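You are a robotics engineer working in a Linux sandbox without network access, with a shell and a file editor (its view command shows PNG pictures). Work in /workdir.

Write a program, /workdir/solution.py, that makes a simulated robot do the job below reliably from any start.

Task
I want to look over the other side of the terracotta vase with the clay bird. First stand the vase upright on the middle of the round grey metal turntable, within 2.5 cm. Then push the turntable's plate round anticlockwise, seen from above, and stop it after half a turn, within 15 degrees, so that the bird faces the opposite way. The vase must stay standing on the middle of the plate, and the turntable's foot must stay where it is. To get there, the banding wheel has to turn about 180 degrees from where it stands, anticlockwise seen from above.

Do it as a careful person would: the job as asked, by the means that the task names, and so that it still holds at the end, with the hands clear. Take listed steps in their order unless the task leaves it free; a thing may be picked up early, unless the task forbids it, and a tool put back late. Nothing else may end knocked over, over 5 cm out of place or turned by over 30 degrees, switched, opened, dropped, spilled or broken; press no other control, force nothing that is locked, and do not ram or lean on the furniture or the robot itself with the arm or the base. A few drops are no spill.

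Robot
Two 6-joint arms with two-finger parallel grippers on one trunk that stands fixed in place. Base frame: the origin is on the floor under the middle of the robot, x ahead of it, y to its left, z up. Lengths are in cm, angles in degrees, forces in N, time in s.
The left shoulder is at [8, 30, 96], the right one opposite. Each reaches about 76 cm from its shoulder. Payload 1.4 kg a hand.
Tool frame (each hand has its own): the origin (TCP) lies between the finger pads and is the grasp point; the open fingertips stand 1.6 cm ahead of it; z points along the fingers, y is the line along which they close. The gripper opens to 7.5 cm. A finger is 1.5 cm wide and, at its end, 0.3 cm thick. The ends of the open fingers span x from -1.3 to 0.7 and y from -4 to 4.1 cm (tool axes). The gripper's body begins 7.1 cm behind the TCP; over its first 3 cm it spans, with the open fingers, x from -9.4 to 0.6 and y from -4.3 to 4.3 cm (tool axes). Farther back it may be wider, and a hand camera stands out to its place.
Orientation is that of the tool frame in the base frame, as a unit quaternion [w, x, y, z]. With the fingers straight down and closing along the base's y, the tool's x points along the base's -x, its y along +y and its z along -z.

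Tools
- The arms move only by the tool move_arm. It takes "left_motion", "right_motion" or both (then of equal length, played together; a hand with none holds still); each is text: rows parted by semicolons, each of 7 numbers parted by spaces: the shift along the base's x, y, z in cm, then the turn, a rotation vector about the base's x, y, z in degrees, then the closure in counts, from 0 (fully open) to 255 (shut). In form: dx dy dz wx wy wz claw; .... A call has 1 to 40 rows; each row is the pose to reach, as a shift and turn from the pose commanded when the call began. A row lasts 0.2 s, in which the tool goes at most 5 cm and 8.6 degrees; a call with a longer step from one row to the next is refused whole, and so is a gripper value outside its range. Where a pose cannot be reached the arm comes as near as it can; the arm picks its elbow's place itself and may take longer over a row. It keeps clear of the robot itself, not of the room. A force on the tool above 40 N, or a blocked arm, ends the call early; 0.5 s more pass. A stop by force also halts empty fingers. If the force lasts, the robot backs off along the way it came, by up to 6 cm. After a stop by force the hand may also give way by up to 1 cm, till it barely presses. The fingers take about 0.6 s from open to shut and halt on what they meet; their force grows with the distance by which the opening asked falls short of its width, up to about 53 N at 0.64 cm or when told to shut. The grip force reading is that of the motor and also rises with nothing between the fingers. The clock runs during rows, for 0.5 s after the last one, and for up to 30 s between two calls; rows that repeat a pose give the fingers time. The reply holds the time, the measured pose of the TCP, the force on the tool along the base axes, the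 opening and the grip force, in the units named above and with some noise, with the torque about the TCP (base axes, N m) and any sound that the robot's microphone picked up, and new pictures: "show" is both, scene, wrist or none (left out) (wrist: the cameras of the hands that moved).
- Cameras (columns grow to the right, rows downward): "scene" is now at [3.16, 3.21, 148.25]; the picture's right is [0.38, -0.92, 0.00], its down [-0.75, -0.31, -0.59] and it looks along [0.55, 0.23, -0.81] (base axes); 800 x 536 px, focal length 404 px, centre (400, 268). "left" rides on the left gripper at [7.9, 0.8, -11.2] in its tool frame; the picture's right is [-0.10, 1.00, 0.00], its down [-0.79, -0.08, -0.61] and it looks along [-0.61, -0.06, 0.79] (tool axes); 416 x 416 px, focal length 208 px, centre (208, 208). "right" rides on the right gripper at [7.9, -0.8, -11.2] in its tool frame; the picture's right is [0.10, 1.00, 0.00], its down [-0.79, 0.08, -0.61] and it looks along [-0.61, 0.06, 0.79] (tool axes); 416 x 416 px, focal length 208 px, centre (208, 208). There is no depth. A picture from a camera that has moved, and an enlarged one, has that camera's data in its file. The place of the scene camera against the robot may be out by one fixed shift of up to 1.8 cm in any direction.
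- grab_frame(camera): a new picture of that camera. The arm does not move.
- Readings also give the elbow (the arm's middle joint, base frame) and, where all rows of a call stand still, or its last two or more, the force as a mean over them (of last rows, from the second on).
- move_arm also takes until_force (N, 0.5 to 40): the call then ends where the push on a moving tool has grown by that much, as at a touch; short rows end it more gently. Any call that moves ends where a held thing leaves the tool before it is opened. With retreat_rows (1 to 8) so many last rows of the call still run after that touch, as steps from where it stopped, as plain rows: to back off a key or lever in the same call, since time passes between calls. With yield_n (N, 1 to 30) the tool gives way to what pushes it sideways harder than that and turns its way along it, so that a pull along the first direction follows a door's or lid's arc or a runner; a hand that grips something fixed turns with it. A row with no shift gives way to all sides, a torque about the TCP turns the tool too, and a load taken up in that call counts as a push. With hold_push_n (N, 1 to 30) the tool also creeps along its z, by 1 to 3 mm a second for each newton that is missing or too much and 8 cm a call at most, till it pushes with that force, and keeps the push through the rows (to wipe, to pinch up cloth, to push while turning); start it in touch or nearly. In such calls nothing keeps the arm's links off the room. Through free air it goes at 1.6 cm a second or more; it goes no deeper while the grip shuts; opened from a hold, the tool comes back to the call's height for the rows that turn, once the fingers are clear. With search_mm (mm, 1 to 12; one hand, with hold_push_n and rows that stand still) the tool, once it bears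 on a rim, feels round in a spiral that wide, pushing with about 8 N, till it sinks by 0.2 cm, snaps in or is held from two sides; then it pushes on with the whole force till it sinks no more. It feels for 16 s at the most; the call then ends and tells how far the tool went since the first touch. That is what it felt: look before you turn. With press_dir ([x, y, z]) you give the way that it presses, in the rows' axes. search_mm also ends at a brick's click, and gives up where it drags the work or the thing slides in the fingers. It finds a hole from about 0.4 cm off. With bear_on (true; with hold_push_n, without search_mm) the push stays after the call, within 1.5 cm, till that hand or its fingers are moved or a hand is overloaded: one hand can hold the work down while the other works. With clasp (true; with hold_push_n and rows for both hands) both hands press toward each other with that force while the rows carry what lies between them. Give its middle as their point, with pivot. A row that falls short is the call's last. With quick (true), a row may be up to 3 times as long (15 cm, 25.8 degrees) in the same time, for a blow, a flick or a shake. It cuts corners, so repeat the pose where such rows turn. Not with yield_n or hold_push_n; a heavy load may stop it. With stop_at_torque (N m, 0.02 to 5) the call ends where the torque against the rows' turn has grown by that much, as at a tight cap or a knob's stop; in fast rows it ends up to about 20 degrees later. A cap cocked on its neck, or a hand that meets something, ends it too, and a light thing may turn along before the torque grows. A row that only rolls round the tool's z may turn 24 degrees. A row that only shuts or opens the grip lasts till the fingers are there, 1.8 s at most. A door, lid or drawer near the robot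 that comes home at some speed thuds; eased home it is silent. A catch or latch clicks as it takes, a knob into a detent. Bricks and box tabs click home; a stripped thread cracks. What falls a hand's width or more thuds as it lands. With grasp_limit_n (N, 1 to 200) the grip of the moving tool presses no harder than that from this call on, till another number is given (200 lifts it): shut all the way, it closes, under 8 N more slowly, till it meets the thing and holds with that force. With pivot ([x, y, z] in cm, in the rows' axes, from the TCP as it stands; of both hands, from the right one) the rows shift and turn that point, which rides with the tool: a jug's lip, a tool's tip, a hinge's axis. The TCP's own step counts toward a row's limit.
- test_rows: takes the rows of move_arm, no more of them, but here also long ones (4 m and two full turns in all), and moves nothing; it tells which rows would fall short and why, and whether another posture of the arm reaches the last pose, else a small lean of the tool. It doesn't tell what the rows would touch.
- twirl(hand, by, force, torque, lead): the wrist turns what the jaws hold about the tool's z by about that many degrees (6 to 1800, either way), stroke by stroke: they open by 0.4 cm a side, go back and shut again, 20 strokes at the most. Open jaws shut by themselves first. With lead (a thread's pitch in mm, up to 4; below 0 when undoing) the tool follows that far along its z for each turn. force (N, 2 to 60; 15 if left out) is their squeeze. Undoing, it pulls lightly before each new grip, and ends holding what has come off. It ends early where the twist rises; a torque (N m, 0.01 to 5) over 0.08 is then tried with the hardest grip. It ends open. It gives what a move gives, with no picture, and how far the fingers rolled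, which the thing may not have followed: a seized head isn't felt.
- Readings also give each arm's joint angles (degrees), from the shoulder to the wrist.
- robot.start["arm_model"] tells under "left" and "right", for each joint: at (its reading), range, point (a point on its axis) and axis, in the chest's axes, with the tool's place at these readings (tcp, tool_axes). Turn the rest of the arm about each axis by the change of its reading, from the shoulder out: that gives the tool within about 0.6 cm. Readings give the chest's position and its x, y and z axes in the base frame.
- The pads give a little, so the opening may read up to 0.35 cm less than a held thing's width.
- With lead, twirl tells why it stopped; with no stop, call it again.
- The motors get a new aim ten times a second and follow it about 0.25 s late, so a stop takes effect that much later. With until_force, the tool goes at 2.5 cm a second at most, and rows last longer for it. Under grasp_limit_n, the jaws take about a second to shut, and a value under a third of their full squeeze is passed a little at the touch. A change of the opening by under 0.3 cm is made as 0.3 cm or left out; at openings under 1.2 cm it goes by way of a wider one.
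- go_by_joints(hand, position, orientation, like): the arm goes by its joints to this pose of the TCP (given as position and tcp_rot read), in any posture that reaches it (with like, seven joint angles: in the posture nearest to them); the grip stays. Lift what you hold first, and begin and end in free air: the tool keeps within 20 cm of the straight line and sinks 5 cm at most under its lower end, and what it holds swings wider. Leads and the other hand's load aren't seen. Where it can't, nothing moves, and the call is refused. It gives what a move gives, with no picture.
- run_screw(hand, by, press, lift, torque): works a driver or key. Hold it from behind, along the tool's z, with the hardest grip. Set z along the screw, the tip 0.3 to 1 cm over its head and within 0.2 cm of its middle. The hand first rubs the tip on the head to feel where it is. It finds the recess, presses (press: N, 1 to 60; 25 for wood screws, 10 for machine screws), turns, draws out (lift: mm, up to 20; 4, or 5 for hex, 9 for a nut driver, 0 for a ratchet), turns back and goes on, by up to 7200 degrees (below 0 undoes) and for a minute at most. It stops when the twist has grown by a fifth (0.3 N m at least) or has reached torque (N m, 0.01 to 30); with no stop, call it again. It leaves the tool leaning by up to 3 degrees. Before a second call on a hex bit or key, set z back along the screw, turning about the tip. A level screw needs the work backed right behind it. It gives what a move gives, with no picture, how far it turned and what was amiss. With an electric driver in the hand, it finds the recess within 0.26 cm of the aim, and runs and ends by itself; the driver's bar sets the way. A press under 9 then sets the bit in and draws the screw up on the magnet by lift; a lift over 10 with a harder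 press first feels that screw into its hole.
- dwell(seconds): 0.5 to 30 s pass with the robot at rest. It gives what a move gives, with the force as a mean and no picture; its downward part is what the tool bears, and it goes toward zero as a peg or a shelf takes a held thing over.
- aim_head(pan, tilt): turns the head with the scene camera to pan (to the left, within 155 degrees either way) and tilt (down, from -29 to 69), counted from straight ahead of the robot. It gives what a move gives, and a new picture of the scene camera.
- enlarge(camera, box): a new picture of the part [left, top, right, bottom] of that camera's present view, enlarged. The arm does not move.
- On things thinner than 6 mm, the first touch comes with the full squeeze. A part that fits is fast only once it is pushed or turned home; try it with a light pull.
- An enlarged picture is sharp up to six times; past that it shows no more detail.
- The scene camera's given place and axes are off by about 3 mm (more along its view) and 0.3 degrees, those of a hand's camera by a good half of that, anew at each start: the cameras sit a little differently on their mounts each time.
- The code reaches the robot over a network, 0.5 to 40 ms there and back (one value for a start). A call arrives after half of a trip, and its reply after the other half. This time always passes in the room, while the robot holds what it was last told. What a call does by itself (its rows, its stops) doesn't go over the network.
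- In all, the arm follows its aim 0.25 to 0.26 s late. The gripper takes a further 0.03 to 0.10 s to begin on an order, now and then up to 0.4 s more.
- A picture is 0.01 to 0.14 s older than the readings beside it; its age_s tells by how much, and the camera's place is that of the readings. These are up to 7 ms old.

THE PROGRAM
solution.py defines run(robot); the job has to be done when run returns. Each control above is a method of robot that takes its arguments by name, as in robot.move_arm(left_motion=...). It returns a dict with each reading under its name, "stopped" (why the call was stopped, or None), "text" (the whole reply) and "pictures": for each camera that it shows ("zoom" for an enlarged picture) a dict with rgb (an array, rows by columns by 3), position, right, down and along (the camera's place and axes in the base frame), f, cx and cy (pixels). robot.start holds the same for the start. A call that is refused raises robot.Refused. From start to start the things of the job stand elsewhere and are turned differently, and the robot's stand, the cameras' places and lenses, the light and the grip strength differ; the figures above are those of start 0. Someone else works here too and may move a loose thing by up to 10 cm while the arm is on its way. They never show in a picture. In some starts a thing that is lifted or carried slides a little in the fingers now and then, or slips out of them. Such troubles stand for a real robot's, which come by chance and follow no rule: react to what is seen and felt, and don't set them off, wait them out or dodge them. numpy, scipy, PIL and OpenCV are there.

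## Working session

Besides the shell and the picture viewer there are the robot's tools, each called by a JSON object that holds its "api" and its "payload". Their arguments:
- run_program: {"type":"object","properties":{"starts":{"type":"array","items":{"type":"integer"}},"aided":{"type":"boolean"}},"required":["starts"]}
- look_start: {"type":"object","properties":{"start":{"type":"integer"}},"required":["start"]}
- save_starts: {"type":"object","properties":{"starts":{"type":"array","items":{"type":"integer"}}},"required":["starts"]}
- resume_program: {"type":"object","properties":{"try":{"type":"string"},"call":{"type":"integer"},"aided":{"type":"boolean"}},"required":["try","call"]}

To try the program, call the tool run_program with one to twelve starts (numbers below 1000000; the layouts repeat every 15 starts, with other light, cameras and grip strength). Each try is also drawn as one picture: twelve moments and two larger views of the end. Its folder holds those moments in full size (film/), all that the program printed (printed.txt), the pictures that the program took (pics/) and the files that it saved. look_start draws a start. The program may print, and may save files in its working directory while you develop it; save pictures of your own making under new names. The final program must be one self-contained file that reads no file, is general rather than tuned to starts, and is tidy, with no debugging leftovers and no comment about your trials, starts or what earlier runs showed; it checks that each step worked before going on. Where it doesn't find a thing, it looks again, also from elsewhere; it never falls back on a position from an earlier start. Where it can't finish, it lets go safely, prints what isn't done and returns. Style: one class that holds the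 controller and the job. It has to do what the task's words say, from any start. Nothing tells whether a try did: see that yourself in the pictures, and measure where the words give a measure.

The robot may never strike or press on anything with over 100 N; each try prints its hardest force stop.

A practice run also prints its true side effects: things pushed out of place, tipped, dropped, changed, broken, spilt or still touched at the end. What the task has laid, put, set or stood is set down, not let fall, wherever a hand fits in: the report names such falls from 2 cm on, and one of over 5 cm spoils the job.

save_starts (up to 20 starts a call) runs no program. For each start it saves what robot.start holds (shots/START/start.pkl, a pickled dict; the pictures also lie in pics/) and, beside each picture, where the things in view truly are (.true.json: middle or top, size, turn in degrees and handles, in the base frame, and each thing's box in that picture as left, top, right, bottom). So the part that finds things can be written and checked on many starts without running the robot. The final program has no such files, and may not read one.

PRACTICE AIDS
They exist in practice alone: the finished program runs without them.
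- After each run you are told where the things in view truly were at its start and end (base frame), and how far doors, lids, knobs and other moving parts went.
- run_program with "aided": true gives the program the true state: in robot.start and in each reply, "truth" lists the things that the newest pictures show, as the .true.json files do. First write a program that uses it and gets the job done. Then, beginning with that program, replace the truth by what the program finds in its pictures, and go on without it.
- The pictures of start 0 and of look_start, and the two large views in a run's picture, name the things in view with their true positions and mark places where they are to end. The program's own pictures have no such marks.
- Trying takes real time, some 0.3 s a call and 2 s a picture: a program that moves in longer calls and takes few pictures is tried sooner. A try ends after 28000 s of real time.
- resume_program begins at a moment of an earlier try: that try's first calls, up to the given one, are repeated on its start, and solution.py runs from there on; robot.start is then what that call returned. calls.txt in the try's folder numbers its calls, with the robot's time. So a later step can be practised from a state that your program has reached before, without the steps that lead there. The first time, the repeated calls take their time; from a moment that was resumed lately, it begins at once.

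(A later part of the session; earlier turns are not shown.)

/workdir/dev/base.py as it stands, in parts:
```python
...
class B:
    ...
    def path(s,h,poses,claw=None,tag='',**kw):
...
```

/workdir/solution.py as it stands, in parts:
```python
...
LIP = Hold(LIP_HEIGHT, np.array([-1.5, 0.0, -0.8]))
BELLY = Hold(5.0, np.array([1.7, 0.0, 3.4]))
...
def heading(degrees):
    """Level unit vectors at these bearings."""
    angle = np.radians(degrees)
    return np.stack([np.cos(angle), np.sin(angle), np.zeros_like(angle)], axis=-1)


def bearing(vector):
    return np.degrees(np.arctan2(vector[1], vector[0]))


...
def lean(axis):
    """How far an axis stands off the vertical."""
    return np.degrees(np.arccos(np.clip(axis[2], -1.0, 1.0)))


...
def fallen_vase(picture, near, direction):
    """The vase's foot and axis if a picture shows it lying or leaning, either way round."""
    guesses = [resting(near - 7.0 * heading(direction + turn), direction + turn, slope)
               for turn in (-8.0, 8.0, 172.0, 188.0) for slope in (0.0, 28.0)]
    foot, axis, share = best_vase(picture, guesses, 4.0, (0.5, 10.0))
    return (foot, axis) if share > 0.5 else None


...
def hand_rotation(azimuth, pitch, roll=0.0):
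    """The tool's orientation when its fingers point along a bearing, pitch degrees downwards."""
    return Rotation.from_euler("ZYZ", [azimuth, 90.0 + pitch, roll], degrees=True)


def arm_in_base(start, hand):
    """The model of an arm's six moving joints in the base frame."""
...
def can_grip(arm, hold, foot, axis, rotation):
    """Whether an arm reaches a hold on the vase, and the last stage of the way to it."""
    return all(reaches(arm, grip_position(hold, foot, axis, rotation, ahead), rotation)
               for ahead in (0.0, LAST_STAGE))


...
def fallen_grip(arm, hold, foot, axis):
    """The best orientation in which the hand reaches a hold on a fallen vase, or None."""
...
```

View /workdir/runs/026_start100/film.png

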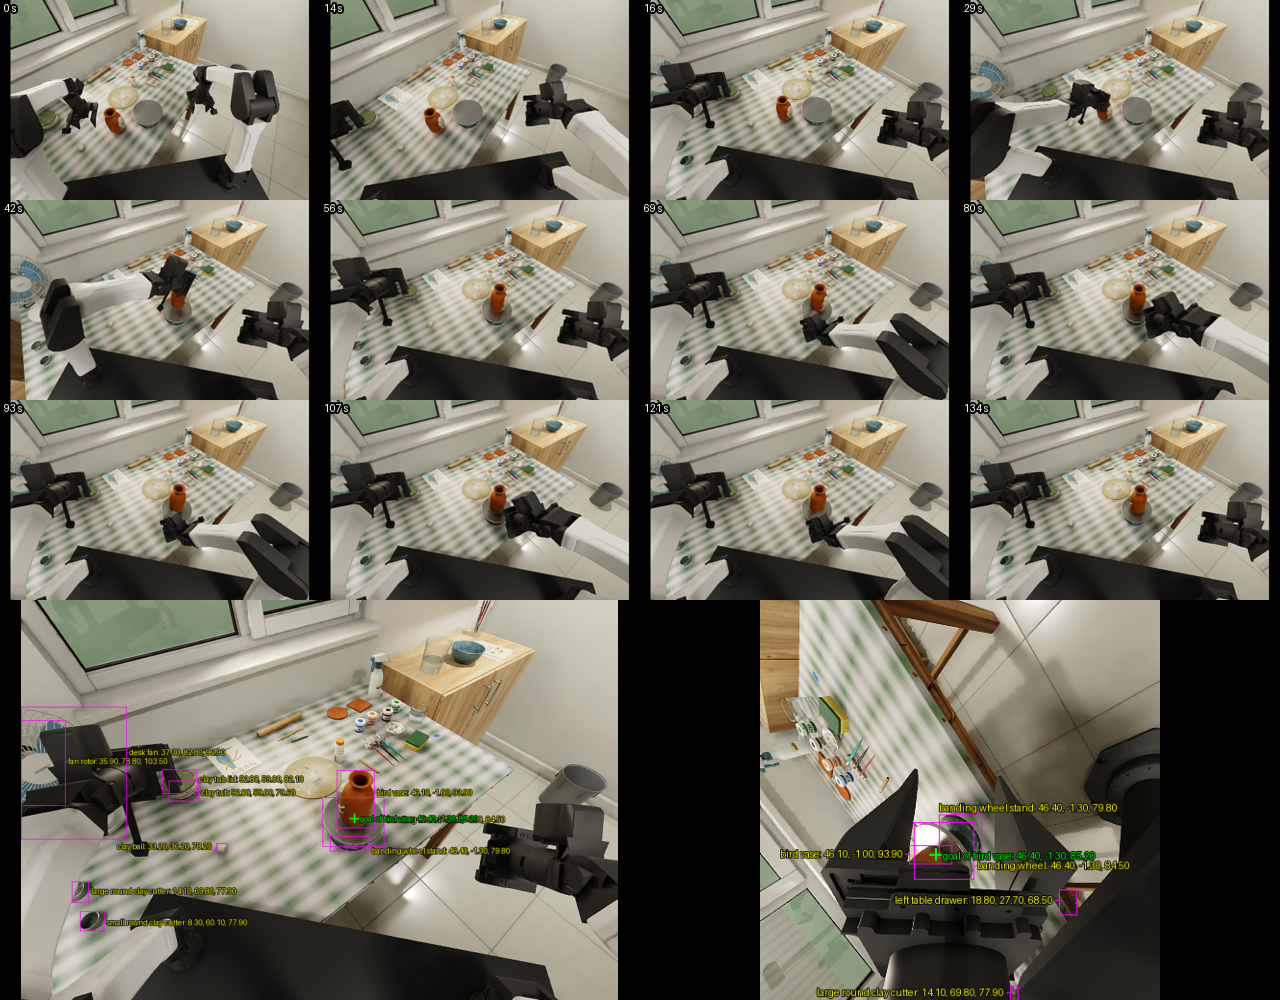

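{"api": "run_program", "payload": {"starts": [101,102,103,104,105,106,107,108,109,110,111,112]}}

```text
start 101: the program ran to its end; ended at 135 s after 90 calls; force stops 0; side effects: none; picture: runs/027_start101/film.png
truly, at the start (base frame, cm): bird vase middle [53.4, 15.2, 84.2], turned -61.0 degrees; banding wheel plate top [42.9, -10.1, 83.8], turned -51.0 degrees; banding wheel middle [42.9, -10.1, 83.1], turned to -0.0 degrees (shut 0.0, open 360.0); clay ball middle [34.6, 28.8, 76.7]; banding wheel stand middle [42.9, -10.1, 78.4], turned -51.0 degrees; clay tub lid middle [57.0, 48.8, 80.6], turned -41.0 degrees; clay tub middle [57.0, 48.8, 78.1], turned -41.0 degrees; right table drawer middle [63.3, -32.2, 67.1], slid to 0.0 (shut 0.0, open 25.0); needle tool middle [74.2, -16.3, 76.1], turned 45.0 degrees; kingfisher sketch middle [75.2, 36.6, 75.6], its own corners [[62.5, 34.6, 75.5], [72.8, 24.0, 75.6], [87.9, 38.5, 75.5], [77.7, 49.2, 75.6]], 100% lying open; small round clay cutter middle [12.9, 55.6, 76.5], turned -51.0 degrees; round rolling board middle [66.1, 3.4, 75.8], turned -51.0 degrees; large round clay cutter middle [19.9, 64.5, 76.5], turned -51.0 degrees; fan rotor middle [42.7, 70.7, 102.0], turned to 0.0 degrees (shut 0.0, open 180.0); talc bottle cap middle [75.7, -6.3, 84.9], turned -51.0 degrees; fine brush middle [80.5, -22.2, 76.6], turned 39.0 degrees
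truly, at the end (base frame, cm): bird vase middle [43.7, -10.2, 92.5], turned 117.0 degrees; banding wheel middle [42.9, -10.1, 83.1], turned to 180.3 degrees (shut 0.0, open 360.0); fan rotor middle [42.7, 70.7, 102.0], turned to 0.0 degrees (shut 0.0, open 180.0); clay ball middle [34.6, 28.8, 76.7]; banding wheel stand middle [42.9, -10.1, 78.4], turned -51.0 degrees; clay tub lid middle [57.0, 48.8, 80.6], turned -41.0 degrees; desk fan speed dial middle [41.4, 68.2, 80.2], turned to 0.0 degrees (shut 0.0, open 120.0); small round clay cutter middle [12.9, 55.6, 76.5], turned -51.0 degrees; clay tub middle [57.0, 48.8, 78.1], turned -41.0 degrees; large round clay cutter middle [19.9, 64.5, 76.5], turned -51.0 degrees; desk fan middle [44.6, 74.4, 95.5], turned -27.0 degrees; right table drawer middle [63.3, -32.2, 67.1], slid to 0.0 (shut 0.0, open 25.0)
truly, parts that move: banding wheel turns from 0 (shut) to 360 (open) degrees: -0 at the start, -3.6 to 181 on the way, 180.3 at the end; right table drawer slides from 0 (shut) to 250 (open) mm: 0 at the start, 0 to 0 on the way, 0 at the end; fan rotor turns from 0 (shut) to 180 (open) degrees: 0 at the start, 0 to 0 on the way, 0 at the end; desk fan speed dial turns from 0 (shut) to 120 (open) degrees: 0 at the start, 0 to 0 on the way, 0 at the end
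Done: the vase stands on the plate, turned by 180 degrees.

start 102: the program ran to its end; ended at 139 s after 96 calls; force stops 0; side effects: none; picture: runs/027_start102/film.png
truly, at the start (base frame, cm): bird vase middle [49.1, 27.7, 84.4], turned 23.0 degrees; banding wheel plate top [50.1, 1.6, 84.0], turned -44.0 degrees; banding wheel middle [50.1, 1.6, 83.3], turned to -0.0 degrees (shut 0.0, open 360.0); clay ball middle [37.1, 39.2, 76.9]; banding wheel stand middle [50.1, 1.6, 78.6], turned -44.0 degrees; small round clay cutter middle [12.3, 63.2, 76.7], turned -44.0 degrees; right table drawer middle [73.0, -17.9, 67.3], slid to 0.0 (shut 0.0, open 25.0); clay tub lid middle [56.9, 61.8, 80.9], turned -34.0 degrees; clay tub middle [56.9, 61.8, 78.3], turned -34.0 degrees; round rolling board middle [71.5, 17.8, 76.0], turned -44.0 degrees
truly, at the end (base frame, cm): bird vase middle [50.1, 2.3, 92.7], turned -153.0 degrees; banding wheel plate top [50.1, 1.6, 84.0], turned 140.0 degrees; banding wheel middle [50.1, 1.6, 83.3], turned to 184.2 degrees (shut 0.0, open 360.0); clay ball middle [37.1, 39.2, 76.9]; clay tub lid middle [56.9, 61.8, 80.9], turned -34.0 degrees; fan rotor middle [40.0, 81.8, 102.2], turned to 0.0 degrees (shut 0.0, open 180.0); left table drawer middle [22.7, 30.8, 67.3], slid to 0.0 (shut 0.0, open 25.0); small round clay cutter middle [12.3, 63.2, 76.7], turned -44.0 degrees; clay tub middle [56.9, 61.8, 78.3], turned -34.0 degrees; banding wheel stand middle [50.1, 1.6, 78.6], turned -44.0 degrees
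truly, parts that move: banding wheel turns from 0 (shut) to 360 (open) degrees: -0 at the start, -2.1 to 184.8 on the way, 184.2 at the end; right table drawer slides from 0 (shut) to 250 (open) mm: 0 at the start, 0 to 0 on the way, 0 at the end; fan rotor turns from 0 (shut) to 180 (open) degrees: 0 at the start, 0 to 0 on the way, 0 at the end; left table drawer slides from 0 (shut) to 250 (open) mm: 0 at the start, 0 to 0 on the way, 0 at the end
Done: the vase stands on the plate, turned by 184 degrees.

start 103: the program ran to its end; ended at 138 s after 92 calls; force stops 0; side effects: none; picture: runs/027_start103/film.png
truly, at the start (base frame, cm): bird vase middle [57.3, 34.4, 85.4], turned 97.0 degrees; banding wheel plate top [46.1, -2.0, 84.9], turned -46.0 degrees; banding wheel middle [46.1, -2.0, 84.3], turned to -0.0 degrees (shut 0.0, open 360.0); clay ball middle [34.6, 36.1, 77.9]; desk fan speed dial middle [38.2, 75.9, 81.4], turned to 0.0 degrees (shut 0.0, open 120.0); clay tub lid middle [55.3, 57.9, 81.8], turned -36.0 degrees; large round clay cutter middle [17.1, 70.5, 77.7], turned -46.0 degrees; small round clay cutter middle [10.8, 61.1, 77.7], turned -46.0 degrees; clay tub middle [55.3, 57.9, 79.3], turned -36.0 degrees; fan rotor middle [39.3, 78.6, 103.2], turned to 0.0 degrees (shut 0.0, open 180.0); desk fan middle [40.9, 82.4, 96.6], turned -22.0 degrees; banding wheel stand middle [46.1, -2.0, 79.6], turned -46.0 degrees; right table drawer middle [68.2, -22.4, 68.3], slid to 0.0 (shut 0.0, open 25.0); needle tool middle [77.7, -5.6, 77.2], turned 50.0 degrees; kingfisher sketch middle [74.5, 47.2, 76.7], its own corners [[62.0, 44.2, 76.7], [73.1, 34.4, 76.7], [87.0, 50.2, 76.7], [75.9, 60.0, 76.7]], 100%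 lying open
truly, at the end (base frame, cm): bird vase middle [46.3, -1.7, 93.6], turned -83.0 degrees; banding wheel plate top [46.1, -2.0, 84.9], turned 134.0 degrees; banding wheel middle [46.1, -2.0, 84.3], turned to 180.5 degrees (shut 0.0, open 360.0); clay ball middle [34.6, 36.1, 77.9]; fan rotor middle [39.3, 78.6, 103.2], turned to 0.0 degrees (shut 0.0, open 180.0); clay tub lid middle [55.3, 57.9, 81.8], turned -36.0 degrees; clay tub middle [55.3, 57.9, 79.3], turned -36.0 degrees; banding wheel stand middle [46.1, -2.0, 79.6], turned -46.0 degrees; small round clay cutter middle [10.8, 61.1, 77.7], turned -46.0 degrees; large round clay cutter middle [17.1, 70.5, 77.7], turned -46.0 degrees
truly, parts that move: banding wheel turns from 0 (shut) to 360 (open) degrees: -0 at the start, -4.1 to 181.4 on the way, 180.5 at the end; desk fan speed dial turns from 0 (shut) to 120 (open) degrees: 0 at the start, 0 to 0 on the way, 0 at the end; fan rotor turns from 0 (shut) to 180 (open) degrees: 0 at the start, 0 to 0 on the way, 0 at the end; right table drawer slides from 0 (shut) to 250 (open) mm: 0 at the start, 0 to 0 on the way, 0 at the end
Done: the vase stands on the plate, turned by 180 degrees.

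start 104: the program ran to its end; ended at 77 s after 73 calls; force stops 0; side effects: vase tipped; picture: runs/027_start104/film.png
truly, at the start (base frame, cm): bird vase middle [61.6, 32.5, 85.0], turned 174.0 degrees; banding wheel plate top [47.9, -3.5, 84.5], turned -51.0 degrees; banding wheel middle [47.9, -3.5, 83.8], turned to -0.0 degrees (shut 0.0, open 360.0); clay ball middle [39.6, 35.4, 77.5]; banding wheel stand middle [47.9, -3.5, 79.2], turned -51.0 degrees; clay tub lid middle [62.0, 55.4, 81.4], turned -41.0 degrees; clay tub middle [62.0, 55.4, 78.9], turned -41.0 degrees; right table drawer middle [68.2, -25.7, 67.8], slid to 0.0 (shut 0.0, open 25.0); round rolling board middle [71.1, 9.9, 76.5], turned -51.0 degrees; small round clay cutter middle [18.0, 62.3, 77.3], turned -51.0 degrees; needle tool middle [79.1, -9.8, 76.8], turned 45.0 degrees; kingfisher sketch middle [80.3, 43.1, 76.3], its own corners [[67.6, 41.2, 76.3], [77.8, 30.5, 76.3], [93.0, 45.1, 76.3], [82.7, 55.7, 76.3]], 100% lying open; large round clay cutter middle [25.0, 71.1, 77.3], turned -51.0 degrees
truly, at the end (base frame, cm): bird vase middle [76.8, 40.8, 80.4], turned -33.0 degrees; banding wheel plate top [47.9, -3.5, 84.5], turned -51.0 degrees; banding wheel middle [47.9, -3.5, 83.8], turned to -0.0 degrees (shut 0.0, open 360.0); clay ball middle [39.6, 35.4, 77.5]; small round clay cutter middle [18.0, 62.3, 77.3], turned -51.0 degrees; clay tub lid middle [62.0, 55.4, 81.4], turned -41.0 degrees; fan rotor middle [47.8, 77.3, 102.8], turned to 0.0 degrees (shut 0.0, open 180.0); left table drawer middle [24.3, 28.8, 67.8], slid to 0.0 (shut 0.0, open 25.0); banding wheel stand middle [47.9, -3.5, 79.2], turned -51.0 degrees; clay tub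 middle [62.0, 55.4, 78.9], turned -41.0 degrees; large round clay cutter middle [25.0, 71.1, 77.3], turned -51.0 degrees
truly, parts that move: banding wheel turns from 0 (shut) to 360 (open) degrees: -0 at the start, -0 to -0 on the way, -0 at the end; right table drawer slides from 0 (shut) to 250 (open) mm: 0 at the start, 0 to 0 on the way, 0 at the end; fan rotor turns from 0 (shut) to 180 (open) degrees: 0 at the start, 0 to 0 on the way, 0 at the end; left table drawer slides from 0 (shut) to 250 (open) mm: 0 at the start, 0 to 0 on the way, 0 at the end
Setback: stopped in row 9 (left hand): the held thing left the tool; the commanded pose is now the measured one.
Setback: the hand cannot get at the lip of the fallen vase.
Setback: the hand cannot get at the lip of the fallen vase.
Setback: the hand cannot get at the lip of the fallen vase.
Setback: the hand cannot get at the lip of the fallen vase.
Setback: the hand cannot get at the lip of the fallen vase.
Setback: the hand cannot get at the lip of the fallen vase.
Setback: the hand cannot get at the lip of the fallen vase.
Setback: the hand cannot get at the lip of the fallen vase.
Setback: the hand cannot get at the lip of the fallen vase.
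Setback: the hand cannot get at the lip of the fallen vase.
Setback: the hand cannot get at the lip of the fallen vase.
Not done: the vase does not stand on the middle of the plate.
Not done: the plate has turned by 0 of 180 degrees.

start 105: the program ran to its end; ended at 142 s after 94 calls; force stops 0; side effects: none; picture: runs/027_start105/film.png
truly, at the start (base frame, cm): bird vase middle [49.1, 28.3, 84.9], turned 146.0 degrees; banding wheel plate top [46.8, -1.1, 84.4], turned -51.0 degrees; banding wheel middle [46.8, -1.1, 83.8], turned to -0.0 degrees (shut 0.0, open 360.0); clay ball middle [38.2, 37.7, 77.4]; banding wheel stand middle [46.8, -1.1, 79.1], turned -51.0 degrees; right table drawer middle [67.3, -23.1, 67.8], slid to 0.0 (shut 0.0, open 25.0); clay tub lid middle [60.5, 57.9, 81.3], turned -41.0 degrees; clay tub middle [60.5, 57.9, 78.8], turned -41.0 degrees; rolled clay beak middle [68.1, 10.6, 76.9]; needle tool middle [78.1, -7.1, 76.7], turned 45.0 degrees; round rolling board middle [69.9, 12.5, 76.4], turned -51.0 degrees
truly, at the end (base frame, cm): bird vase middle [46.7, -0.4, 93.1], turned -26.0 degrees; banding wheel plate top [46.8, -1.1, 84.4], turned 135.0 degrees; banding wheel middle [46.8, -1.1, 83.8], turned to 186.0 degrees (shut 0.0, open 360.0); clay ball middle [38.2, 37.7, 77.4]; clay tub lid middle [60.5, 57.9, 81.3], turned -41.0 degrees; left table drawer middle [23.0, 31.0, 67.8], slid to 0.0 (shut 0.0, open 25.0); small round clay cutter middle [16.4, 64.4, 77.2], turned -51.0 degrees; fan rotor middle [46.0, 79.7, 102.7], turned to 0.0 degrees (shut 0.0, open 180.0); clay tub middle [60.5, 57.9, 78.8], turned -41.0 degrees; banding wheel stand middle [46.8, -1.1, 79.1], turned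 -51.0 degrees; large round clay cutter middle [23.3, 73.3, 77.2], turned -51.0 degrees
truly, parts that move: banding wheel turns from 0 (shut) to 360 (open) degrees: -0 at the start, -5.3 to 187.6 on the way, 186 at the end; right table drawer slides from 0 (shut) to 250 (open) mm: 0 at the start, 0 to 0 on the way, 0 at the end; fan rotor turns from 0 (shut) to 180 (open) degrees: 0 at the start, 0 to 0 on the way, 0 at the end; left table drawer slides from 0 (shut) to 250 (open) mm: 0 at the start, 0 to 0 on the way, 0 at the end
Done: the vase stands on the plate, turned by 185 degrees.

start 106: the program ran to its end; ended at 156 s after 109 calls; force stops 0; side effects: none; picture: runs/027_start106/film.png
truly, at the start (base frame, cm): bird vase middle [55.4, 35.8, 84.9], turned 166.0 degrees; banding wheel plate top [49.5, -1.8, 84.4], turned -44.0 degrees; banding wheel middle [49.5, -1.8, 83.7], turned to -0.0 degrees (shut 0.0, open 360.0); clay ball middle [36.4, 35.8, 77.4]; desk fan speed dial middle [38.2, 75.7, 80.9], turned to 0.0 degrees (shut 0.0, open 120.0); large round clay cutter middle [17.4, 69.4, 77.1], turned -44.0 degrees; small round clay cutter middle [11.5, 59.7, 77.1], turned -44.0 degrees; clay tub lid middle [56.1, 58.4, 81.3], turned -34.0 degrees; clay tub middle [56.1, 58.4, 78.8], turned -34.0 degrees; fan rotor middle [39.2, 78.4, 102.7], turned to 0.0 degrees (shut 0.0, open 180.0); desk fan middle [40.6, 82.3, 96.1], turned -20.0 degrees; banding wheel stand middle [49.5, -1.8, 79.0], turned -44.0 degrees; right table drawer middle [72.4, -21.2, 67.7], slid to 0.0 (shut 0.0, open 25.0)
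truly, at the end (base frame, cm): bird vase middle [49.4, -2.9, 93.1], turned -9.0 degrees; banding wheel middle [49.5, -1.8, 83.7], turned to 182.5 degrees (shut 0.0, open 360.0); clay ball middle [36.4, 35.8, 77.4]; fan rotor middle [39.2, 78.4, 102.7], turned to 0.0 degrees (shut 0.0, open 180.0); clay tub lid middle [56.1, 58.4, 81.3], turned -34.0 degrees; small round clay cutter middle [11.5, 59.7, 77.1], turned -44.0 degrees; clay tub middle [56.1, 58.4, 78.8], turned -34.0 degrees; banding wheel stand middle [49.5, -1.8, 79.0], turned -44.0 degrees; large round clay cutter middle [17.4, 69.4, 77.1], turned -44.0 degrees; left table drawer middle [22.0, 27.3, 67.7], slid to 0.0 (shut 0.0, open 25.0)
truly, parts that move: banding wheel turns from 0 (shut) to 360 (open) degrees: -0 at the start, -6.9 to 183.8 on the way, 182.5 at the end; desk fan speed dial turns from 0 (shut) to 120 (open) degrees: 0 at the start, 0 to 0 on the way, 0 at the end; fan rotor turns from 0 (shut) to 180 (open) degrees: 0 at the start, 0 to 0 on the way, 0 at the end; right table drawer slides from 0 (shut) to 250 (open) mm: 0 at the start, 0 to 0 on the way, 0 at the end; left table drawer slides from 0 (shut) to 250 (open) mm: 0 at the start, 0 to 0 on the way, 0 at the end
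Done: the vase stands on the plate, turned by 182 degrees.

start 107: the program ran to its end; ended at 137 s after 90 calls; force stops 0; side effects: none; picture: runs/027_start107/film.png
truly, at the start (base frame, cm): bird vase middle [50.1, 31.1, 85.0], turned -58.0 degrees; banding wheel plate top [52.3, -0.3, 84.6], turned -43.0 degrees; banding wheel middle [52.3, -0.3, 83.9], turned to -0.0 degrees (shut 0.0, open 360.0); clay ball middle [38.6, 37.1, 77.5]; small round clay cutter middle [13.4, 60.7, 77.3], turned -43.0 degrees; desk fan speed dial middle [39.9, 77.0, 81.1], turned to 0.0 degrees (shut 0.0, open 120.0); clay tub lid middle [58.0, 60.0, 81.5], turned -33.0 degrees; clay tub middle [58.0, 60.0, 78.9], turned -33.0 degrees; fan rotor middle [40.8, 79.7, 102.8], turned to 0.0 degrees (shut 0.0, open 180.0); desk fan middle [42.2, 83.7, 96.3], turned -19.0 degrees; banding wheel stand middle [52.3, -0.3, 79.2], turned -43.0 degrees; right table drawer middle [75.5, -19.4, 67.9], slid to 0.0 (shut 0.0, open 25.0)
truly, at the end (base frame, cm): bird vase middle [53.1, -0.6, 93.3], turned 124.0 degrees; banding wheel plate top [52.3, -0.3, 84.6], turned 139.0 degrees; banding wheel middle [52.3, -0.3, 83.9], turned to 182.2 degrees (shut 0.0, open 360.0); clay ball middle [38.6, 37.1, 77.5]; fan rotor middle [40.8, 79.7, 102.8], turned to 0.0 degrees (shut 0.0, open 180.0); small round clay cutter middle [13.4, 60.7, 77.3], turned -43.0 degrees; clay tub lid middle [58.0, 60.0, 81.5], turned -33.0 degrees; left table drawer middle [24.4, 28.4, 67.9], slid to 0.0 (shut 0.0, open 25.0); clay tub middle [58.0, 60.0, 78.9], turned -33.0 degrees; large round clay cutter middle [19.1, 70.4, 77.3], turned -43.0 degrees; banding wheel stand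 middle [52.3, -0.3, 79.2], turned -43.0 degrees
truly, parts that move: banding wheel turns from 0 (shut) to 360 (open) degrees: -0 at the start, -1.9 to 182.4 on the way, 182.2 at the end; desk fan speed dial turns from 0 (shut) to 120 (open) degrees: 0 at the start, 0 to 0 on the way, 0 at the end; fan rotor turns from 0 (shut) to 180 (open) degrees: 0 at the start, 0 to 0 on the way, 0 at the end; right table drawer slides from 0 (shut) to 250 (open) mm: 0 at the start, 0 to 0 on the way, 0 at the end; left table drawer slides from 0 (shut) to 250 (open) mm: 0 at the start, 0 to 0 on the way, 0 at the end
Done: the vase stands on the plate, turned by 181 degrees.

start 108: the program ran to its end; ended at 140 s after 91 calls; force stops 0; side effects: none; picture: runs/027_start108/film.png
truly, at the start (base frame, cm): bird vase middle [53.6, 31.3, 85.6], turned 138.0 degrees; banding wheel plate top [46.7, -1.4, 85.1], turned -46.0 degrees; banding wheel middle [46.7, -1.4, 84.5], turned to -0.0 degrees (shut 0.0, open 360.0); clay ball middle [35.0, 36.6, 78.1]; clay tub lid middle [55.6, 58.5, 82.0], turned -36.0 degrees; desk fan speed dial middle [38.4, 76.4, 81.6], turned to 0.0 degrees (shut 0.0, open 120.0); small round clay cutter middle [11.1, 61.5, 77.9], turned -46.0 degrees; large round clay cutter middle [17.3, 70.9, 77.9], turned -46.0 degrees; clay tub middle [55.6, 58.5, 79.5], turned -36.0 degrees; desk fan middle [41.0, 82.9, 96.8], turned -22.0 degrees; fan rotor middle [39.5, 79.1, 103.4], turned to 0.0 degrees (shut 0.0, open 180.0); banding wheel stand middle [46.7, -1.4, 79.8], turned -46.0 degrees; right table drawer middle [68.9, -21.7, 68.5], slid to 0.0 (shut 0.0, open 25.0); kingfisher sketch middle [74.9, 47.9, 76.9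], its own corners [[62.4, 44.8, 76.9], [73.5, 35.1, 77.0], [87.3, 50.9, 76.9], [76.2, 60.7, 76.9]], 100% lying open
truly, at the end (base frame, cm): bird vase middle [46.5, -1.9, 93.8], turned -40.0 degrees; banding wheel plate top [46.7, -1.4, 85.1], turned 139.0 degrees; banding wheel middle [46.7, -1.4, 84.5], turned to 184.6 degrees (shut 0.0, open 360.0); clay ball middle [35.0, 36.6, 78.1]; clay tub lid middle [55.6, 58.5, 82.0], turned -36.0 degrees; fan rotor middle [39.5, 79.1, 103.4], turned to 0.0 degrees (shut 0.0, open 180.0); clay tub middle [55.6, 58.5, 79.5], turned -36.0 degrees; small round clay cutter middle [11.1, 61.5, 77.9], turned -46.0 degrees; banding wheel stand middle [46.7, -1.4, 79.8], turned -46.0 degrees; large round clay cutter middle [17.3, 70.9, 77.9], turned -46.0 degrees
truly, parts that move: banding wheel turns from 0 (shut) to 360 (open) degrees: -0 at the start, -3 to 185.6 on the way, 184.6 at the end; desk fan speed dial turns from 0 (shut) to 120 (open) degrees: 0 at the start, 0 to 0 on the way, 0 at the end; fan rotor turns from 0 (shut) to 180 (open) degrees: 0 at the start, 0 to 0 on the way, 0 at the end; right table drawer slides from 0 (shut) to 250 (open) mm: 0 at the start, 0 to 0 on the way, 0 at the end
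Done: the vase stands on the plate, turned by 184 degrees.

start 109: the program ran to its end; ended at 137 s after 95 calls; force stops 0; side effects: none; picture: runs/027_start109/film.png
truly, at the start (base frame, cm): bird vase middle [40.4, 24.7, 83.8], turned 133.0 degrees; banding wheel plate top [40.6, -7.6, 83.4], turned -51.0 degrees; banding wheel middle [40.6, -7.6, 82.7], turned to -0.0 degrees (shut 0.0, open 360.0); clay ball middle [32.1, 31.3, 76.3]; banding wheel stand middle [40.6, -7.6, 78.0], turned -51.0 degrees; clay tub lid middle [54.4, 51.4, 80.3], turned -41.0 degrees; clay tub middle [54.4, 51.4, 77.7], turned -41.0 degrees; small round clay cutter middle [10.3, 58.0, 76.1], turned -51.0 degrees; fan rotor middle [40.0, 73.2, 101.6], turned to 0.0 degrees (shut 0.0, open 180.0)
truly, at the end (base frame, cm): bird vase middle [40.7, -8.6, 92.1], turned -48.0 degrees; banding wheel middle [40.6, -7.6, 82.7], turned to 178.1 degrees (shut 0.0, open 360.0); clay ball middle [32.1, 31.3, 76.3]; fan rotor middle [40.0, 73.2, 101.6], turned to 0.0 degrees (shut 0.0, open 180.0); banding wheel stand middle [40.6, -7.6, 78.0], turned -51.0 degrees; clay tub lid middle [54.4, 51.4, 80.3], turned -41.0 degrees; clay tub middle [54.4, 51.4, 77.7], turned -41.0 degrees; small round clay cutter middle [10.3, 58.0, 76.1], turned -51.0 degrees; desk fan middle [41.9, 77.0, 95.1], turned -27.0 degrees; large round clay cutter middle [17.3, 66.9, 76.1], turned -51.0 degrees; right table drawer middle [61.0, -29.6, 66.7], slid to 0.0 (shut 0.0, open 25.0)
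truly, parts that move: banding wheel turns from 0 (shut) to 360 (open) degrees: -0 at the start, -4 to 180.1 on the way, 178.1 at the end; fan rotor turns from 0 (shut) to 180 (open) degrees: 0 at the start, 0 to 0 on the way, 0 at the end; desk fan speed dial turns from 0 (shut) to 120 (open) degrees: 0 at the start, 0 to 0 on the way, 0 at the end; right table drawer slides from 0 (shut) to 250 (open) mm: 0 at the start, 0 to 0 on the way, 0 at the end
Done: the vase stands on the plate, turned by 178 degrees.

start 110: the program ran to its end; ended at 133 s after 85 calls; force stops 0; side effects: none; picture: runs/027_start110/film.png
truly, at the start (base frame, cm): bird vase middle [38.6, 26.3, 84.0], turned 46.0 degrees; banding wheel plate top [44.6, 2.9, 83.5], turned -42.0 degrees; banding wheel middle [44.6, 2.9, 82.9], turned to -0.0 degrees (shut 0.0, open 360.0); round rolling board middle [65.3, 20.0, 75.5], turned -42.0 degrees; small clay lump middle [69.0, 23.3, 76.1]; clay ball middle [30.2, 40.0, 76.5]; banding wheel stand middle [44.6, 2.9, 78.2], turned -42.0 degrees; talc bottle cap middle [76.3, 11.9, 84.6], turned -42.0 degrees; talc bottle middle [76.3, 11.9, 80.1], turned -42.0 degrees; kingfisher sketch middle [69.1, 54.2, 75.3], its own corners [[56.9, 50.2, 75.3], [68.7, 41.3, 75.4], [81.3, 58.1, 75.3], [69.5, 67.0, 75.3]], 100% lying open; clay tub lid middle [49.1, 63.4, 80.4], turned -32.0 degrees; ball stylus middle [85.3, 30.2, 75.8], turned -49.0 degrees; right table drawer middle [68.2, -15.7, 66.9], slid to 0.0 (shut 0.0, open 25.0); modelling stick middle [87.7, 34.7, 75.8], turned -37.0 degrees; needle tool middle [76.4, 1.8, 75.8], turned 54.0 degrees
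truly, at the end (base frame, cm): bird vase middle [44.1, 2.9, 92.2], turned -132.0 degrees; banding wheel middle [44.6, 2.9, 82.9], turned to 182.3 degrees (shut 0.0, open 360.0); clay ball middle [30.2, 40.0, 76.5]; clay tub lid middle [49.1, 63.4, 80.4], turned -32.0 degrees; clay tub middle [49.1, 63.4, 77.9], turned -32.0 degrees; fan rotor middle [31.5, 82.7, 101.8], turned to 0.0 degrees (shut 0.0, open 180.0); left table drawer middle [16.1, 31.1, 66.9], slid to 0.0 (shut 0.0, open 25.0)
truly, parts that move: banding wheel turns from 0 (shut) to 360 (open) degrees: -0 at the start, -1.7 to 182.5 on the way, 182.3 at the end; right table drawer slides from 0 (shut) to 250 (open) mm: 0 at the start, 0 to 0 on the way, 0 at the end; fan rotor turns from 0 (shut) to 180 (open) degrees: 0 at the start, 0 to 0 on the way, 0 at the end; left table drawer slides from 0 (shut) to 250 (open) mm: 0 at the start, 0 to 0 on the way, 0 at the end
Done: the vase stands on the plate, turned by 182 degrees.

start 111: the program ran to its end; ended at 166 s after 112 calls; force stops 0; side effects: none; picture: runs/027_start111/film.png
truly, at the start (base frame, cm): bird vase middle [51.2, 32.7, 83.9], turned -170.0 degrees; banding wheel plate top [46.7, -6.2, 83.4], turned -47.0 degrees; banding wheel middle [46.7, -6.2, 82.8], turned to -0.0 degrees (shut 0.0, open 360.0); desk fan speed dial middle [39.8, 71.9, 79.9], turned to 0.0 degrees (shut 0.0, open 120.0); clay ball middle [35.7, 32.1, 76.4]; clay tub lid middle [56.7, 53.6, 80.3], turned -37.0 degrees; clay tub middle [56.7, 53.6, 77.8], turned -37.0 degrees; large round clay cutter middle [18.6, 66.7, 76.2], turned -47.0 degrees; small round clay cutter middle [12.3, 57.4, 76.2], turned -47.0 degrees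; fan rotor middle [41.0, 74.5, 101.7], turned to 0.0 degrees (shut 0.0, open 180.0); desk fan middle [42.6, 78.3, 95.1], turned -23.0 degrees; banding wheel stand middle [46.7, -6.2, 78.1], turned -47.0 degrees; kingfisher sketch middle [75.8, 42.6, 75.2], its own corners [[63.2, 39.8, 75.2], [74.2, 29.9, 75.3], [88.3, 45.4, 75.2], [77.3, 55.4, 75.2]], 100% lying open
truly, at the end (base frame, cm): bird vase middle [45.9, -6.1, 92.1], turned 10.0 degrees; banding wheel middle [46.7, -6.2, 82.8], turned to 181.0 degrees (shut 0.0, open 360.0); clay ball middle [35.7, 32.1, 76.4]; fan rotor middle [41.0, 74.5, 101.7], turned to 0.0 degrees (shut 0.0, open 180.0); clay tub lid middle [56.7, 53.6, 80.3], turned -37.0 degrees; banding wheel stand middle [46.7, -6.2, 78.1], turned -47.0 degrees; clay tub middle [56.7, 53.6, 77.8], turned -37.0 degrees; small round clay cutter middle [12.3, 57.4, 76.2], turned -47.0 degrees; desk fan speed dial middle [39.8, 71.9, 79.9], turned to 0.0 degrees (shut 0.0, open 120.0); large round clay cutter middle [18.6, 66.7, 76.2], turned -47.0 degrees; desk fan middle [42.6, 78.3, 95.1], turned -23.0 degrees
truly, parts that move: banding wheel turns from 0 (shut) to 360 (open) degrees: -0 at the start, -6.7 to 181.9 on the way, 181 at the end; desk fan speed dial turns from 0 (shut) to 120 (open) degrees: 0 at the start, 0 to 0 on the way, 0 at the end; fan rotor turns from 0 (shut) to 180 (open) degrees: 0 at the start, 0 to 0 on the way, 0 at the end; right table drawer slides from 0 (shut) to 250 (open) mm: 0 at the start, 0 to 0 on the way, 0 at the end
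Setback: stopped in row 7 (left hand): the held thing left the tool; the commanded pose is now the measured one.
Done: the vase stands on the plate, turned by 180 degrees.

start 112: the program ran to its end; ended at 136 s after 92 calls; force stops 0; side effects: none; picture: runs/027_start112/film.png
truly, at the start (base frame, cm): bird vase middle [41.9, 19.8, 85.0], turned -48.0 degrees; banding wheel plate top [45.9, -1.8, 84.6], turned -41.0 degrees; banding wheel middle [45.9, -1.8, 83.9], turned to -0.0 degrees (shut 0.0, open 360.0); clay ball middle [30.7, 34.9, 77.5]; clay tub lid middle [49.1, 58.7, 81.4], turned -31.0 degrees; banding wheel stand middle [45.9, -1.8, 79.2], turned -41.0 degrees; clay tub middle [49.1, 58.7, 78.9], turned -31.0 degrees; round rolling board middle [66.3, 15.6, 76.6], turned -41.0 degrees; kingfisher sketch middle [69.3, 49.9, 76.4], its own corners [[57.2, 45.7, 76.3], [69.2, 37.1, 76.4], [81.4, 54.2, 76.3], [69.4, 62.8, 76.4]], 100% lying open; right table drawer middle [70.0, -19.9, 67.9], slid to 0.0 (shut 0.0, open 25.0); talc bottle cap middle [77.4, 7.8, 85.7], turned -41.0 degrees; talc bottle middle [77.4, 7.8, 81.2], turned -41.0 degrees
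truly, at the end (base frame, cm): bird vase middle [46.4, -1.7, 93.3], turned 134.0 degrees; banding wheel plate top [45.9, -1.8, 84.6], turned 143.0 degrees; banding wheel middle [45.9, -1.8, 83.9], turned to 183.4 degrees (shut 0.0, open 360.0); clay ball middle [30.7, 34.9, 77.5]; clay tub lid middle [49.1, 58.7, 81.4], turned -31.0 degrees; clay tub middle [49.1, 58.7, 78.9], turned -31.0 degrees; fan rotor middle [31.1, 77.6, 102.8], turned to 0.0 degrees (shut 0.0, open 180.0); banding wheel stand middle [45.9, -1.8, 79.2], turned -41.0 degrees; small round clay cutter middle [4.5, 57.4, 77.3], turned -41.0 degrees; left table drawer middle [16.8, 25.7, 67.9], slid to 0.0 (shut 0.0, open 25.0); desk fan middle [32.3, 81.6, 96.3], turned -17.0 degrees; large round clay cutter middle [9.8, 67.4, 77.3], turned -41.0 degrees
truly, parts that move: banding wheel turns from 0 (shut) to 360 (open) degrees: -0 at the start, -3.8 to 183.9 on the way, 183.4 at the end; right table drawer slides from 0 (shut) to 250 (open) mm: 0 at the start, 0 to 0 on the way, 0 at the end; fan rotor turns from 0 (shut) to 180 (open) degrees: 0 at the start, 0 to 0 on the way, 0 at the end; desk fan speed dial turns from 0 (shut) to 120 (open) degrees: 0 at the start, 0 to 0 on the way, 0 at the end; left table drawer slides from 0 (shut) to 250 (open) mm: 0 at the start, 0 to 0 on the way, 0 at the end
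Done: the vase stands on the plate, turned by 183 degrees.
```

View /workdir/runs/027_start104/film.png

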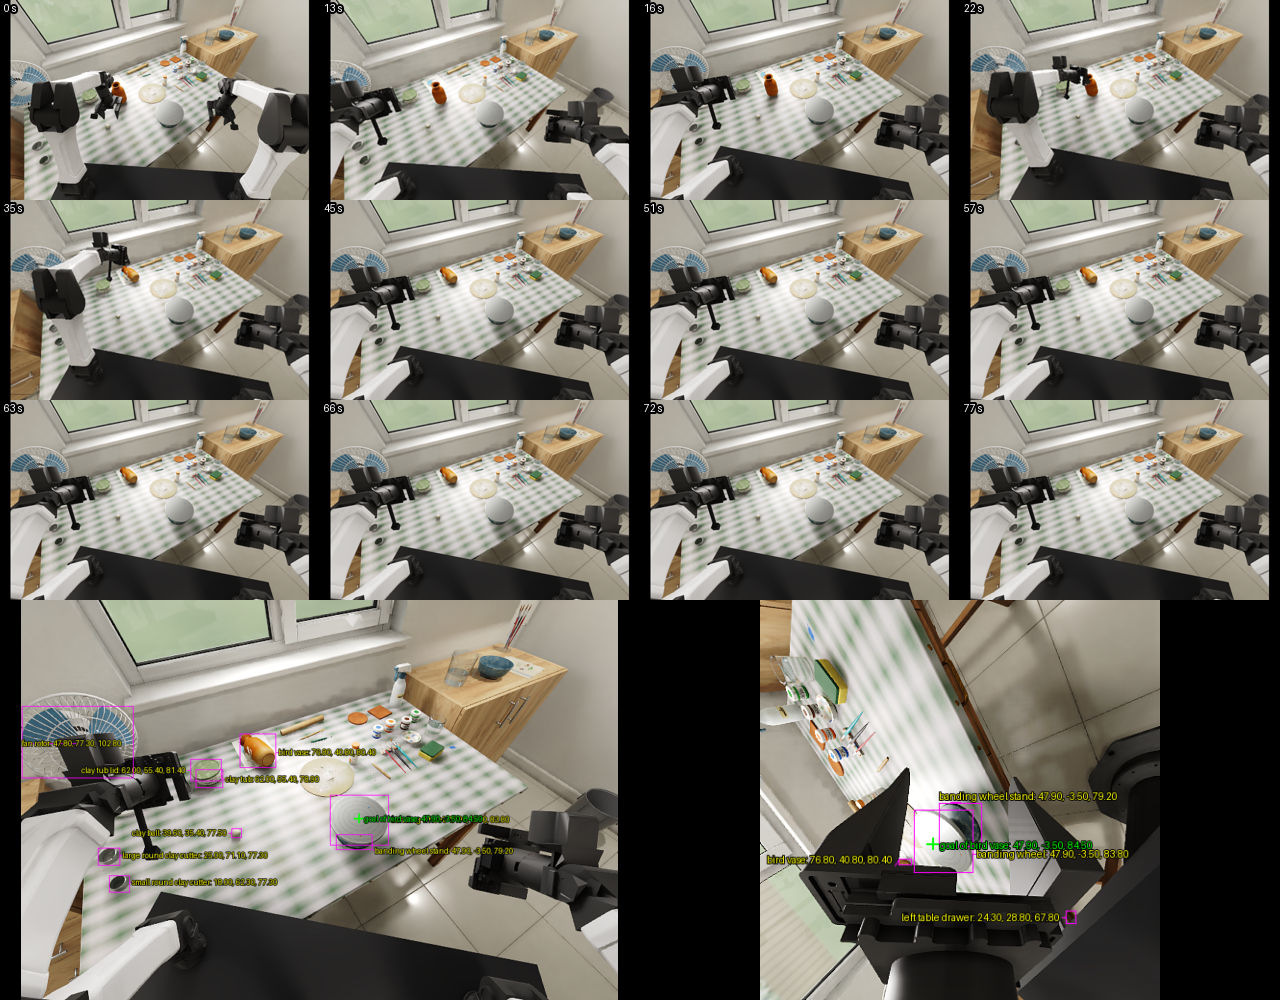

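```bash
cd /workdir && cut -c1-150 runs/027_start104/calls.txt | sed -n 15,45p; ls runs/027_start104/pics | head -60 | tr '\n' ' '; cat dev/x_rec.py; cat dev/x_top.py; cat dev/wrap.py
```

```text
15 22.1 s grab_frame
16 23.4 s move_arm
17 23.4 s grab_frame
18 25.4 s move_arm
19 25.4 s grab_frame
20 26.5 s move_arm
21 26.5 s grab_frame
22 29.2 s move_arm
23 29.2 s grab_frame
24 31.9 s move_arm
25 35.1 s move_arm
26 37.0 s move_arm
27 38.9 s move_arm
28 41.9 s move_arm
29 43.4 s move_arm
30 43.4 s enlarge
31 44.6 s aim_head
32 44.7 s enlarge
33 45.7 s enlarge
34 46.4 s enlarge
35 47.7 s aim_head
36 47.8 s enlarge
37 48.8 s enlarge
38 49.5 s enlarge
39 50.8 s aim_head
40 50.8 s enlarge
41 51.8 s enlarge
42 52.5 s enlarge
43 53.8 s aim_head
44 53.8 s enlarge
45 54.9 s enlarge
000_left.json 000_left.png 000_right.json 000_right.png 000_scene.json 000_scene.png 009_scene.json 009_scene.png 010_zoom.json 010_zoom.png 011_scene.json 011_scene.png 012_zoom.json 012_zoom.png 015_left.json 015_left.png 018_left.json 018_left.png 020_left.json 020_left.png 022_left.json 022_left.png 024_left.json 024_left.png 027_left.json 027_left.png 036_zoom.json 036_zoom.png 037_scene.json 037_scene.png 038_zoom.json 038_zoom.png 039_zoom.json 039_zoom.png 040_zoom.json 040_zoom.png 041_scene.json 041_scene.png 042_zoom.json 042_zoom.png 043_zoom.json 043_zoom.png 044_zoom.json 044_zoom.png 045_scene.json 045_scene.png 046_zoom.json 046_zoom.png 047_zoom.json 047_zoom.png 048_zoom.json 048_zoom.png 049_scene.json 049_scene.png 050_zoom.json 050_zoom.png 051_zoom.json 051_zoom.png 052_zoom.json 052_zoom.png MOST_SETBACKS=1; MOST_STEPS=1
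def _rh(self):
    self.rest('left'); self.rest('right')
VaseTurner.raise_hands=_rh
MOST_SETBACKS=2
def _run2(self):
    self.raise_hands(); self.find_plate(); foot,_=self.find_vase()
    a=float(int(self.robot.start['pictures']['scene']['rgb'].sum())%360) if DIRS is None else DIRS
    self.approach(LIP,foot,UP,self.grip_rotation(foot)); self.pinch(9.0)
    self.attempt(lambda:self.tip_upright(foot+2.5*heading(a),unit(UP-0.5*heading(a)))); self.set_claw("left",OPEN); self.setbacks=0
    LOG('TOPPLED',a)
    for _ in range(5):
        self.clear_hands(); foot,axis=self.find_vase()
        if lean(axis)<20: print('UPRIGHT',a); return
        self.attempt(lambda:self.recover(foot,axis))
        if self.setbacks>=MOST_SETBACKS: break
    print('FAILED',a)
VaseTurner.run=_run2; DIRS=None


import pickle, sys, traceback
np.set_printoptions(precision=2, suppress=True, linewidth=220)
_F = []; _L = []; _T = {}
def LOG(*a):
    print('   ', *['%.2f' % x if isinstance(x, float) else x for x in a], file=_F[0], flush=True)
def SNAP(s):
    if DO_SNAP:
        s.close_up(s.plate); s.robot.grab_frame(camera='right')
class _Proxy:
    def __init__(s, robot):
        s.r = robot; s.start = robot.start; s.Refused = robot.Refused; s.state = robot.start; s.job = None
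        s.note('start', {}, robot.start, 'start')
    def note(s, name, kw, r, tag):
        if 'clock' in r: s.state = r
        for t in r.get('truth', []): _T[t['name']] = t
        _L.append(dict(r, tag=tag, T=dict(_T), kw=kw, state={k: v for k, v in s.state.items() if k not in ('pictures', 'truth')}))
        v = _T.get('bird vase'); w = _T.get('banding wheel plate'); o = [len(_L) - 1, tag]
        if name == 'move_arm':
            h = 'left' if 'left_motion' in kw else 'right'
            o += ['t%.0f' % r['clock'], h[0], np.array(r[h + '_position']), 'Fz', r[h + '_contact_force'][2], 'gap', r[h + '_finger_gap']]
            if r['stopped']: o += ['STOP', r['stopped']]
            o += [l for l in r['text'].split('\n') if 'sound' in l.lower() or 'heard' in l.lower()]
        if v and w: o += ['| v', np.array([*v['centre'][:2], v['foot_top_z'][0]]) - w['top'], 'yaw', v.get('yaw'), 'tilt', v.get('tilt'), 'w', _T.get('banding wheel', {}).get('now')]
        if name == 'move_arm': print(*o, file=_F[0], flush=True)
        return r
    def __getattr__(s, name):
        def call(**kw):
            tag = '.'.join([f.name for f in traceback.extract_stack() if hasattr(VaseTurner, f.name) and f.name not in ('run', 'play', '__init__', 'attempt', 'next_step')][-3:])
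            return s.note(name, kw, getattr(s.r, name)(**kw), tag)
        return call
_run = run
def run(robot):
    _F[:] = [open('log.txt', 'w')]; _L.clear(); _T.clear()
    try: _run(_Proxy(robot))
    except Exception: print(traceback.format_exc()[-400:]); LOG(traceback.format_exc())
    finally: pickle.dump(_L, open('log.pkl', 'wb')); _F[0].close()
```

View /workdir/runs/027_start104/pics/043_zoom.png

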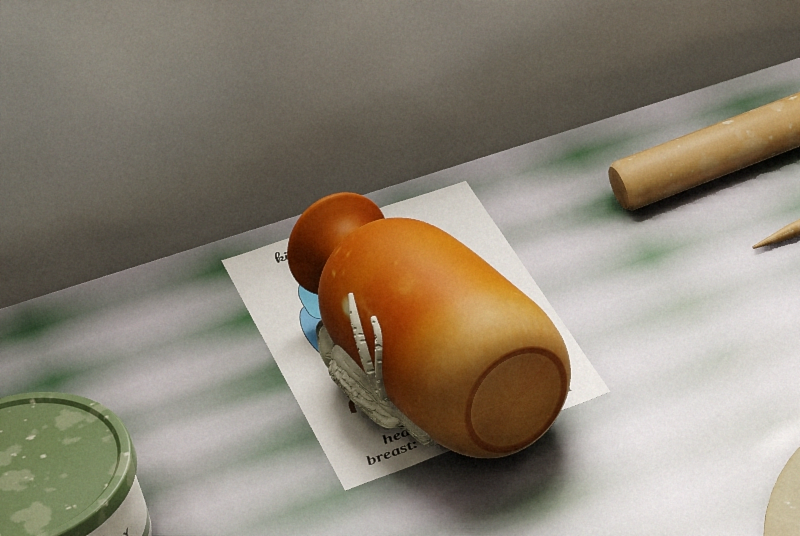

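```bash
cd /workdir && cat runs/027_start104/pics/043_zoom.json; ls shots | head -30 | tr '\n' ' '; python - <<'EOF'
import pickle,numpy as np
s=pickle.load(open('/workdir/shots/0/start.pkl','rb'))
print(s['arm_model']['left'])
EOF
```

```text
{"position": [3.88, 1.51, 148.52], "right": [0.1752, -0.9845, 0.0], "down": [-0.776, -0.1381, -0.6154], "along": [0.6059, 0.1078, -0.7882], "f": 1937.6, "cx": 924.1, "cy": 720.6, "age_s": 0.085}0 1 10 11 12 13 14 15 16 17 18 19 2 3 4 5 6 7 8 9 {'at': [0.37, 8.02, 0.0, 118.22, 53.18, 90.29, -0.29], 'range': [[-148.0, 173.0], [-88.0, 118.0], [0.0, 0.0], [2.0, 175.0], [-88.0, 88.0], [2.0, 178.0], [-118.0, 118.0]], 'point': [[6.0, 30.0, -4.09], [8.0, 29.98, 0.0], [8.0, 29.98, 0.0], [11.68, 29.96, 26.14], [34.99, 29.81, 16.5], [39.01, 29.79, 9.14], [35.1, 29.83, 5.57]], 'axis': [[0.0, 0.0, -1.0], [0.0064, 1.0, 0.0], [0.0, 0.0, 0.0], [0.0064, 1.0, 0.0], [0.0064, 1.0, 0.0], [0.9999, -0.0064, 0.0102], [-0.0102, -0.005, 0.9999]], 'slides': [False, False, False, False, False, False, False], 'tcp': [30.84, 29.95, -7.57], 'tool_axes': [[-0.9999, 0.0115, -0.0102], [0.0115, 0.9999, 0.0051], [0.0102, 0.005, -0.9999]]}
```

```bash
cd /workdir && cat > /tmp/t1.py <<'EOF'
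import pickle,json,numpy as np,sys
from PIL import Image
sys.path.insert(0,'/workdir')
from solution import *
np.set_printoptions(precision=2,suppress=True)
s=pickle.load(open('/workdir/shots/14/start.pkl','rb'))
arm=arm_in_base(s,'left')
p={k:np.array(v) if isinstance(v,list) else v for k,v in json.load(open('runs/027_start104/pics/043_zoom.json')).items()}
p['rgb']=np.array(Image.open('runs/027_start104/pics/043_zoom.png').convert('RGB'))
foot,axis=fallen_vase(p,np.array([76.,40,76.25]),45.)
print(foot,axis,bearing(axis),lean(axis))
for sw in (0,-10,-20):
    print(sw,[(pt,can_grip(arm,BELLY,foot,axis,hand_rotation(bearing(axis)+sw,pt))) for pt in (75,60,50,45,40,35,30,25)])
for sw in (0,-20,-40,-60):
    for d in range(0,40,3):
        dr=foot-d*heading(bearing(axis)+sw)
        if fallen_grip(arm,LIP,dr,axis) is not None: print(sw,d,dr); break
EOF
python /tmp/t1.py; ls dev; ls *.md 2>/dev/null
```

```text
[72.49 34.39 80.58] [0.6  0.8  0.03] 53.14061421357943 88.48753445651909
0 [(75, False), (60, False), (50, False), (45, False), (40, False), (35, False), (30, False), (25, False)]
-10 [(75, False), (60, False), (50, False), (45, False), (40, False), (35, False), (30, False), (25, True)]
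-20 [(75, False), (60, False), (50, False), (45, False), (40, False), (35, False), (30, True), (25, True)]
-20 30 [47.37 17.98 80.58]
-40 27 [46.19 28.25 80.58]
-60 30 [42.7  37.97 80.58]
base.py
bench.pkl
bench.py
build.sh
drift.py
e1.py
e2.py
e3.py
e4.py
e5.py
e6.py
ed.py
final_v1.py
grip.py
held.pkl
held.py
kin.py
kin_only.py
ld.py
lg.sh
lib.py
lie1.py
lie2.py
mkbench.py
mont.py
prof.py
reach2.py
reach3.py
reach4.py
rec.py
sh.py
snaps.py
stiff.py
strokes.py
summ.py
t_ik.py
t_plate.py
t_prof.py
t_r.py
t_right.py
t_vase.py
wrap.py
x1.py
x_pivot.py
x_rec.py
x_top.py
```

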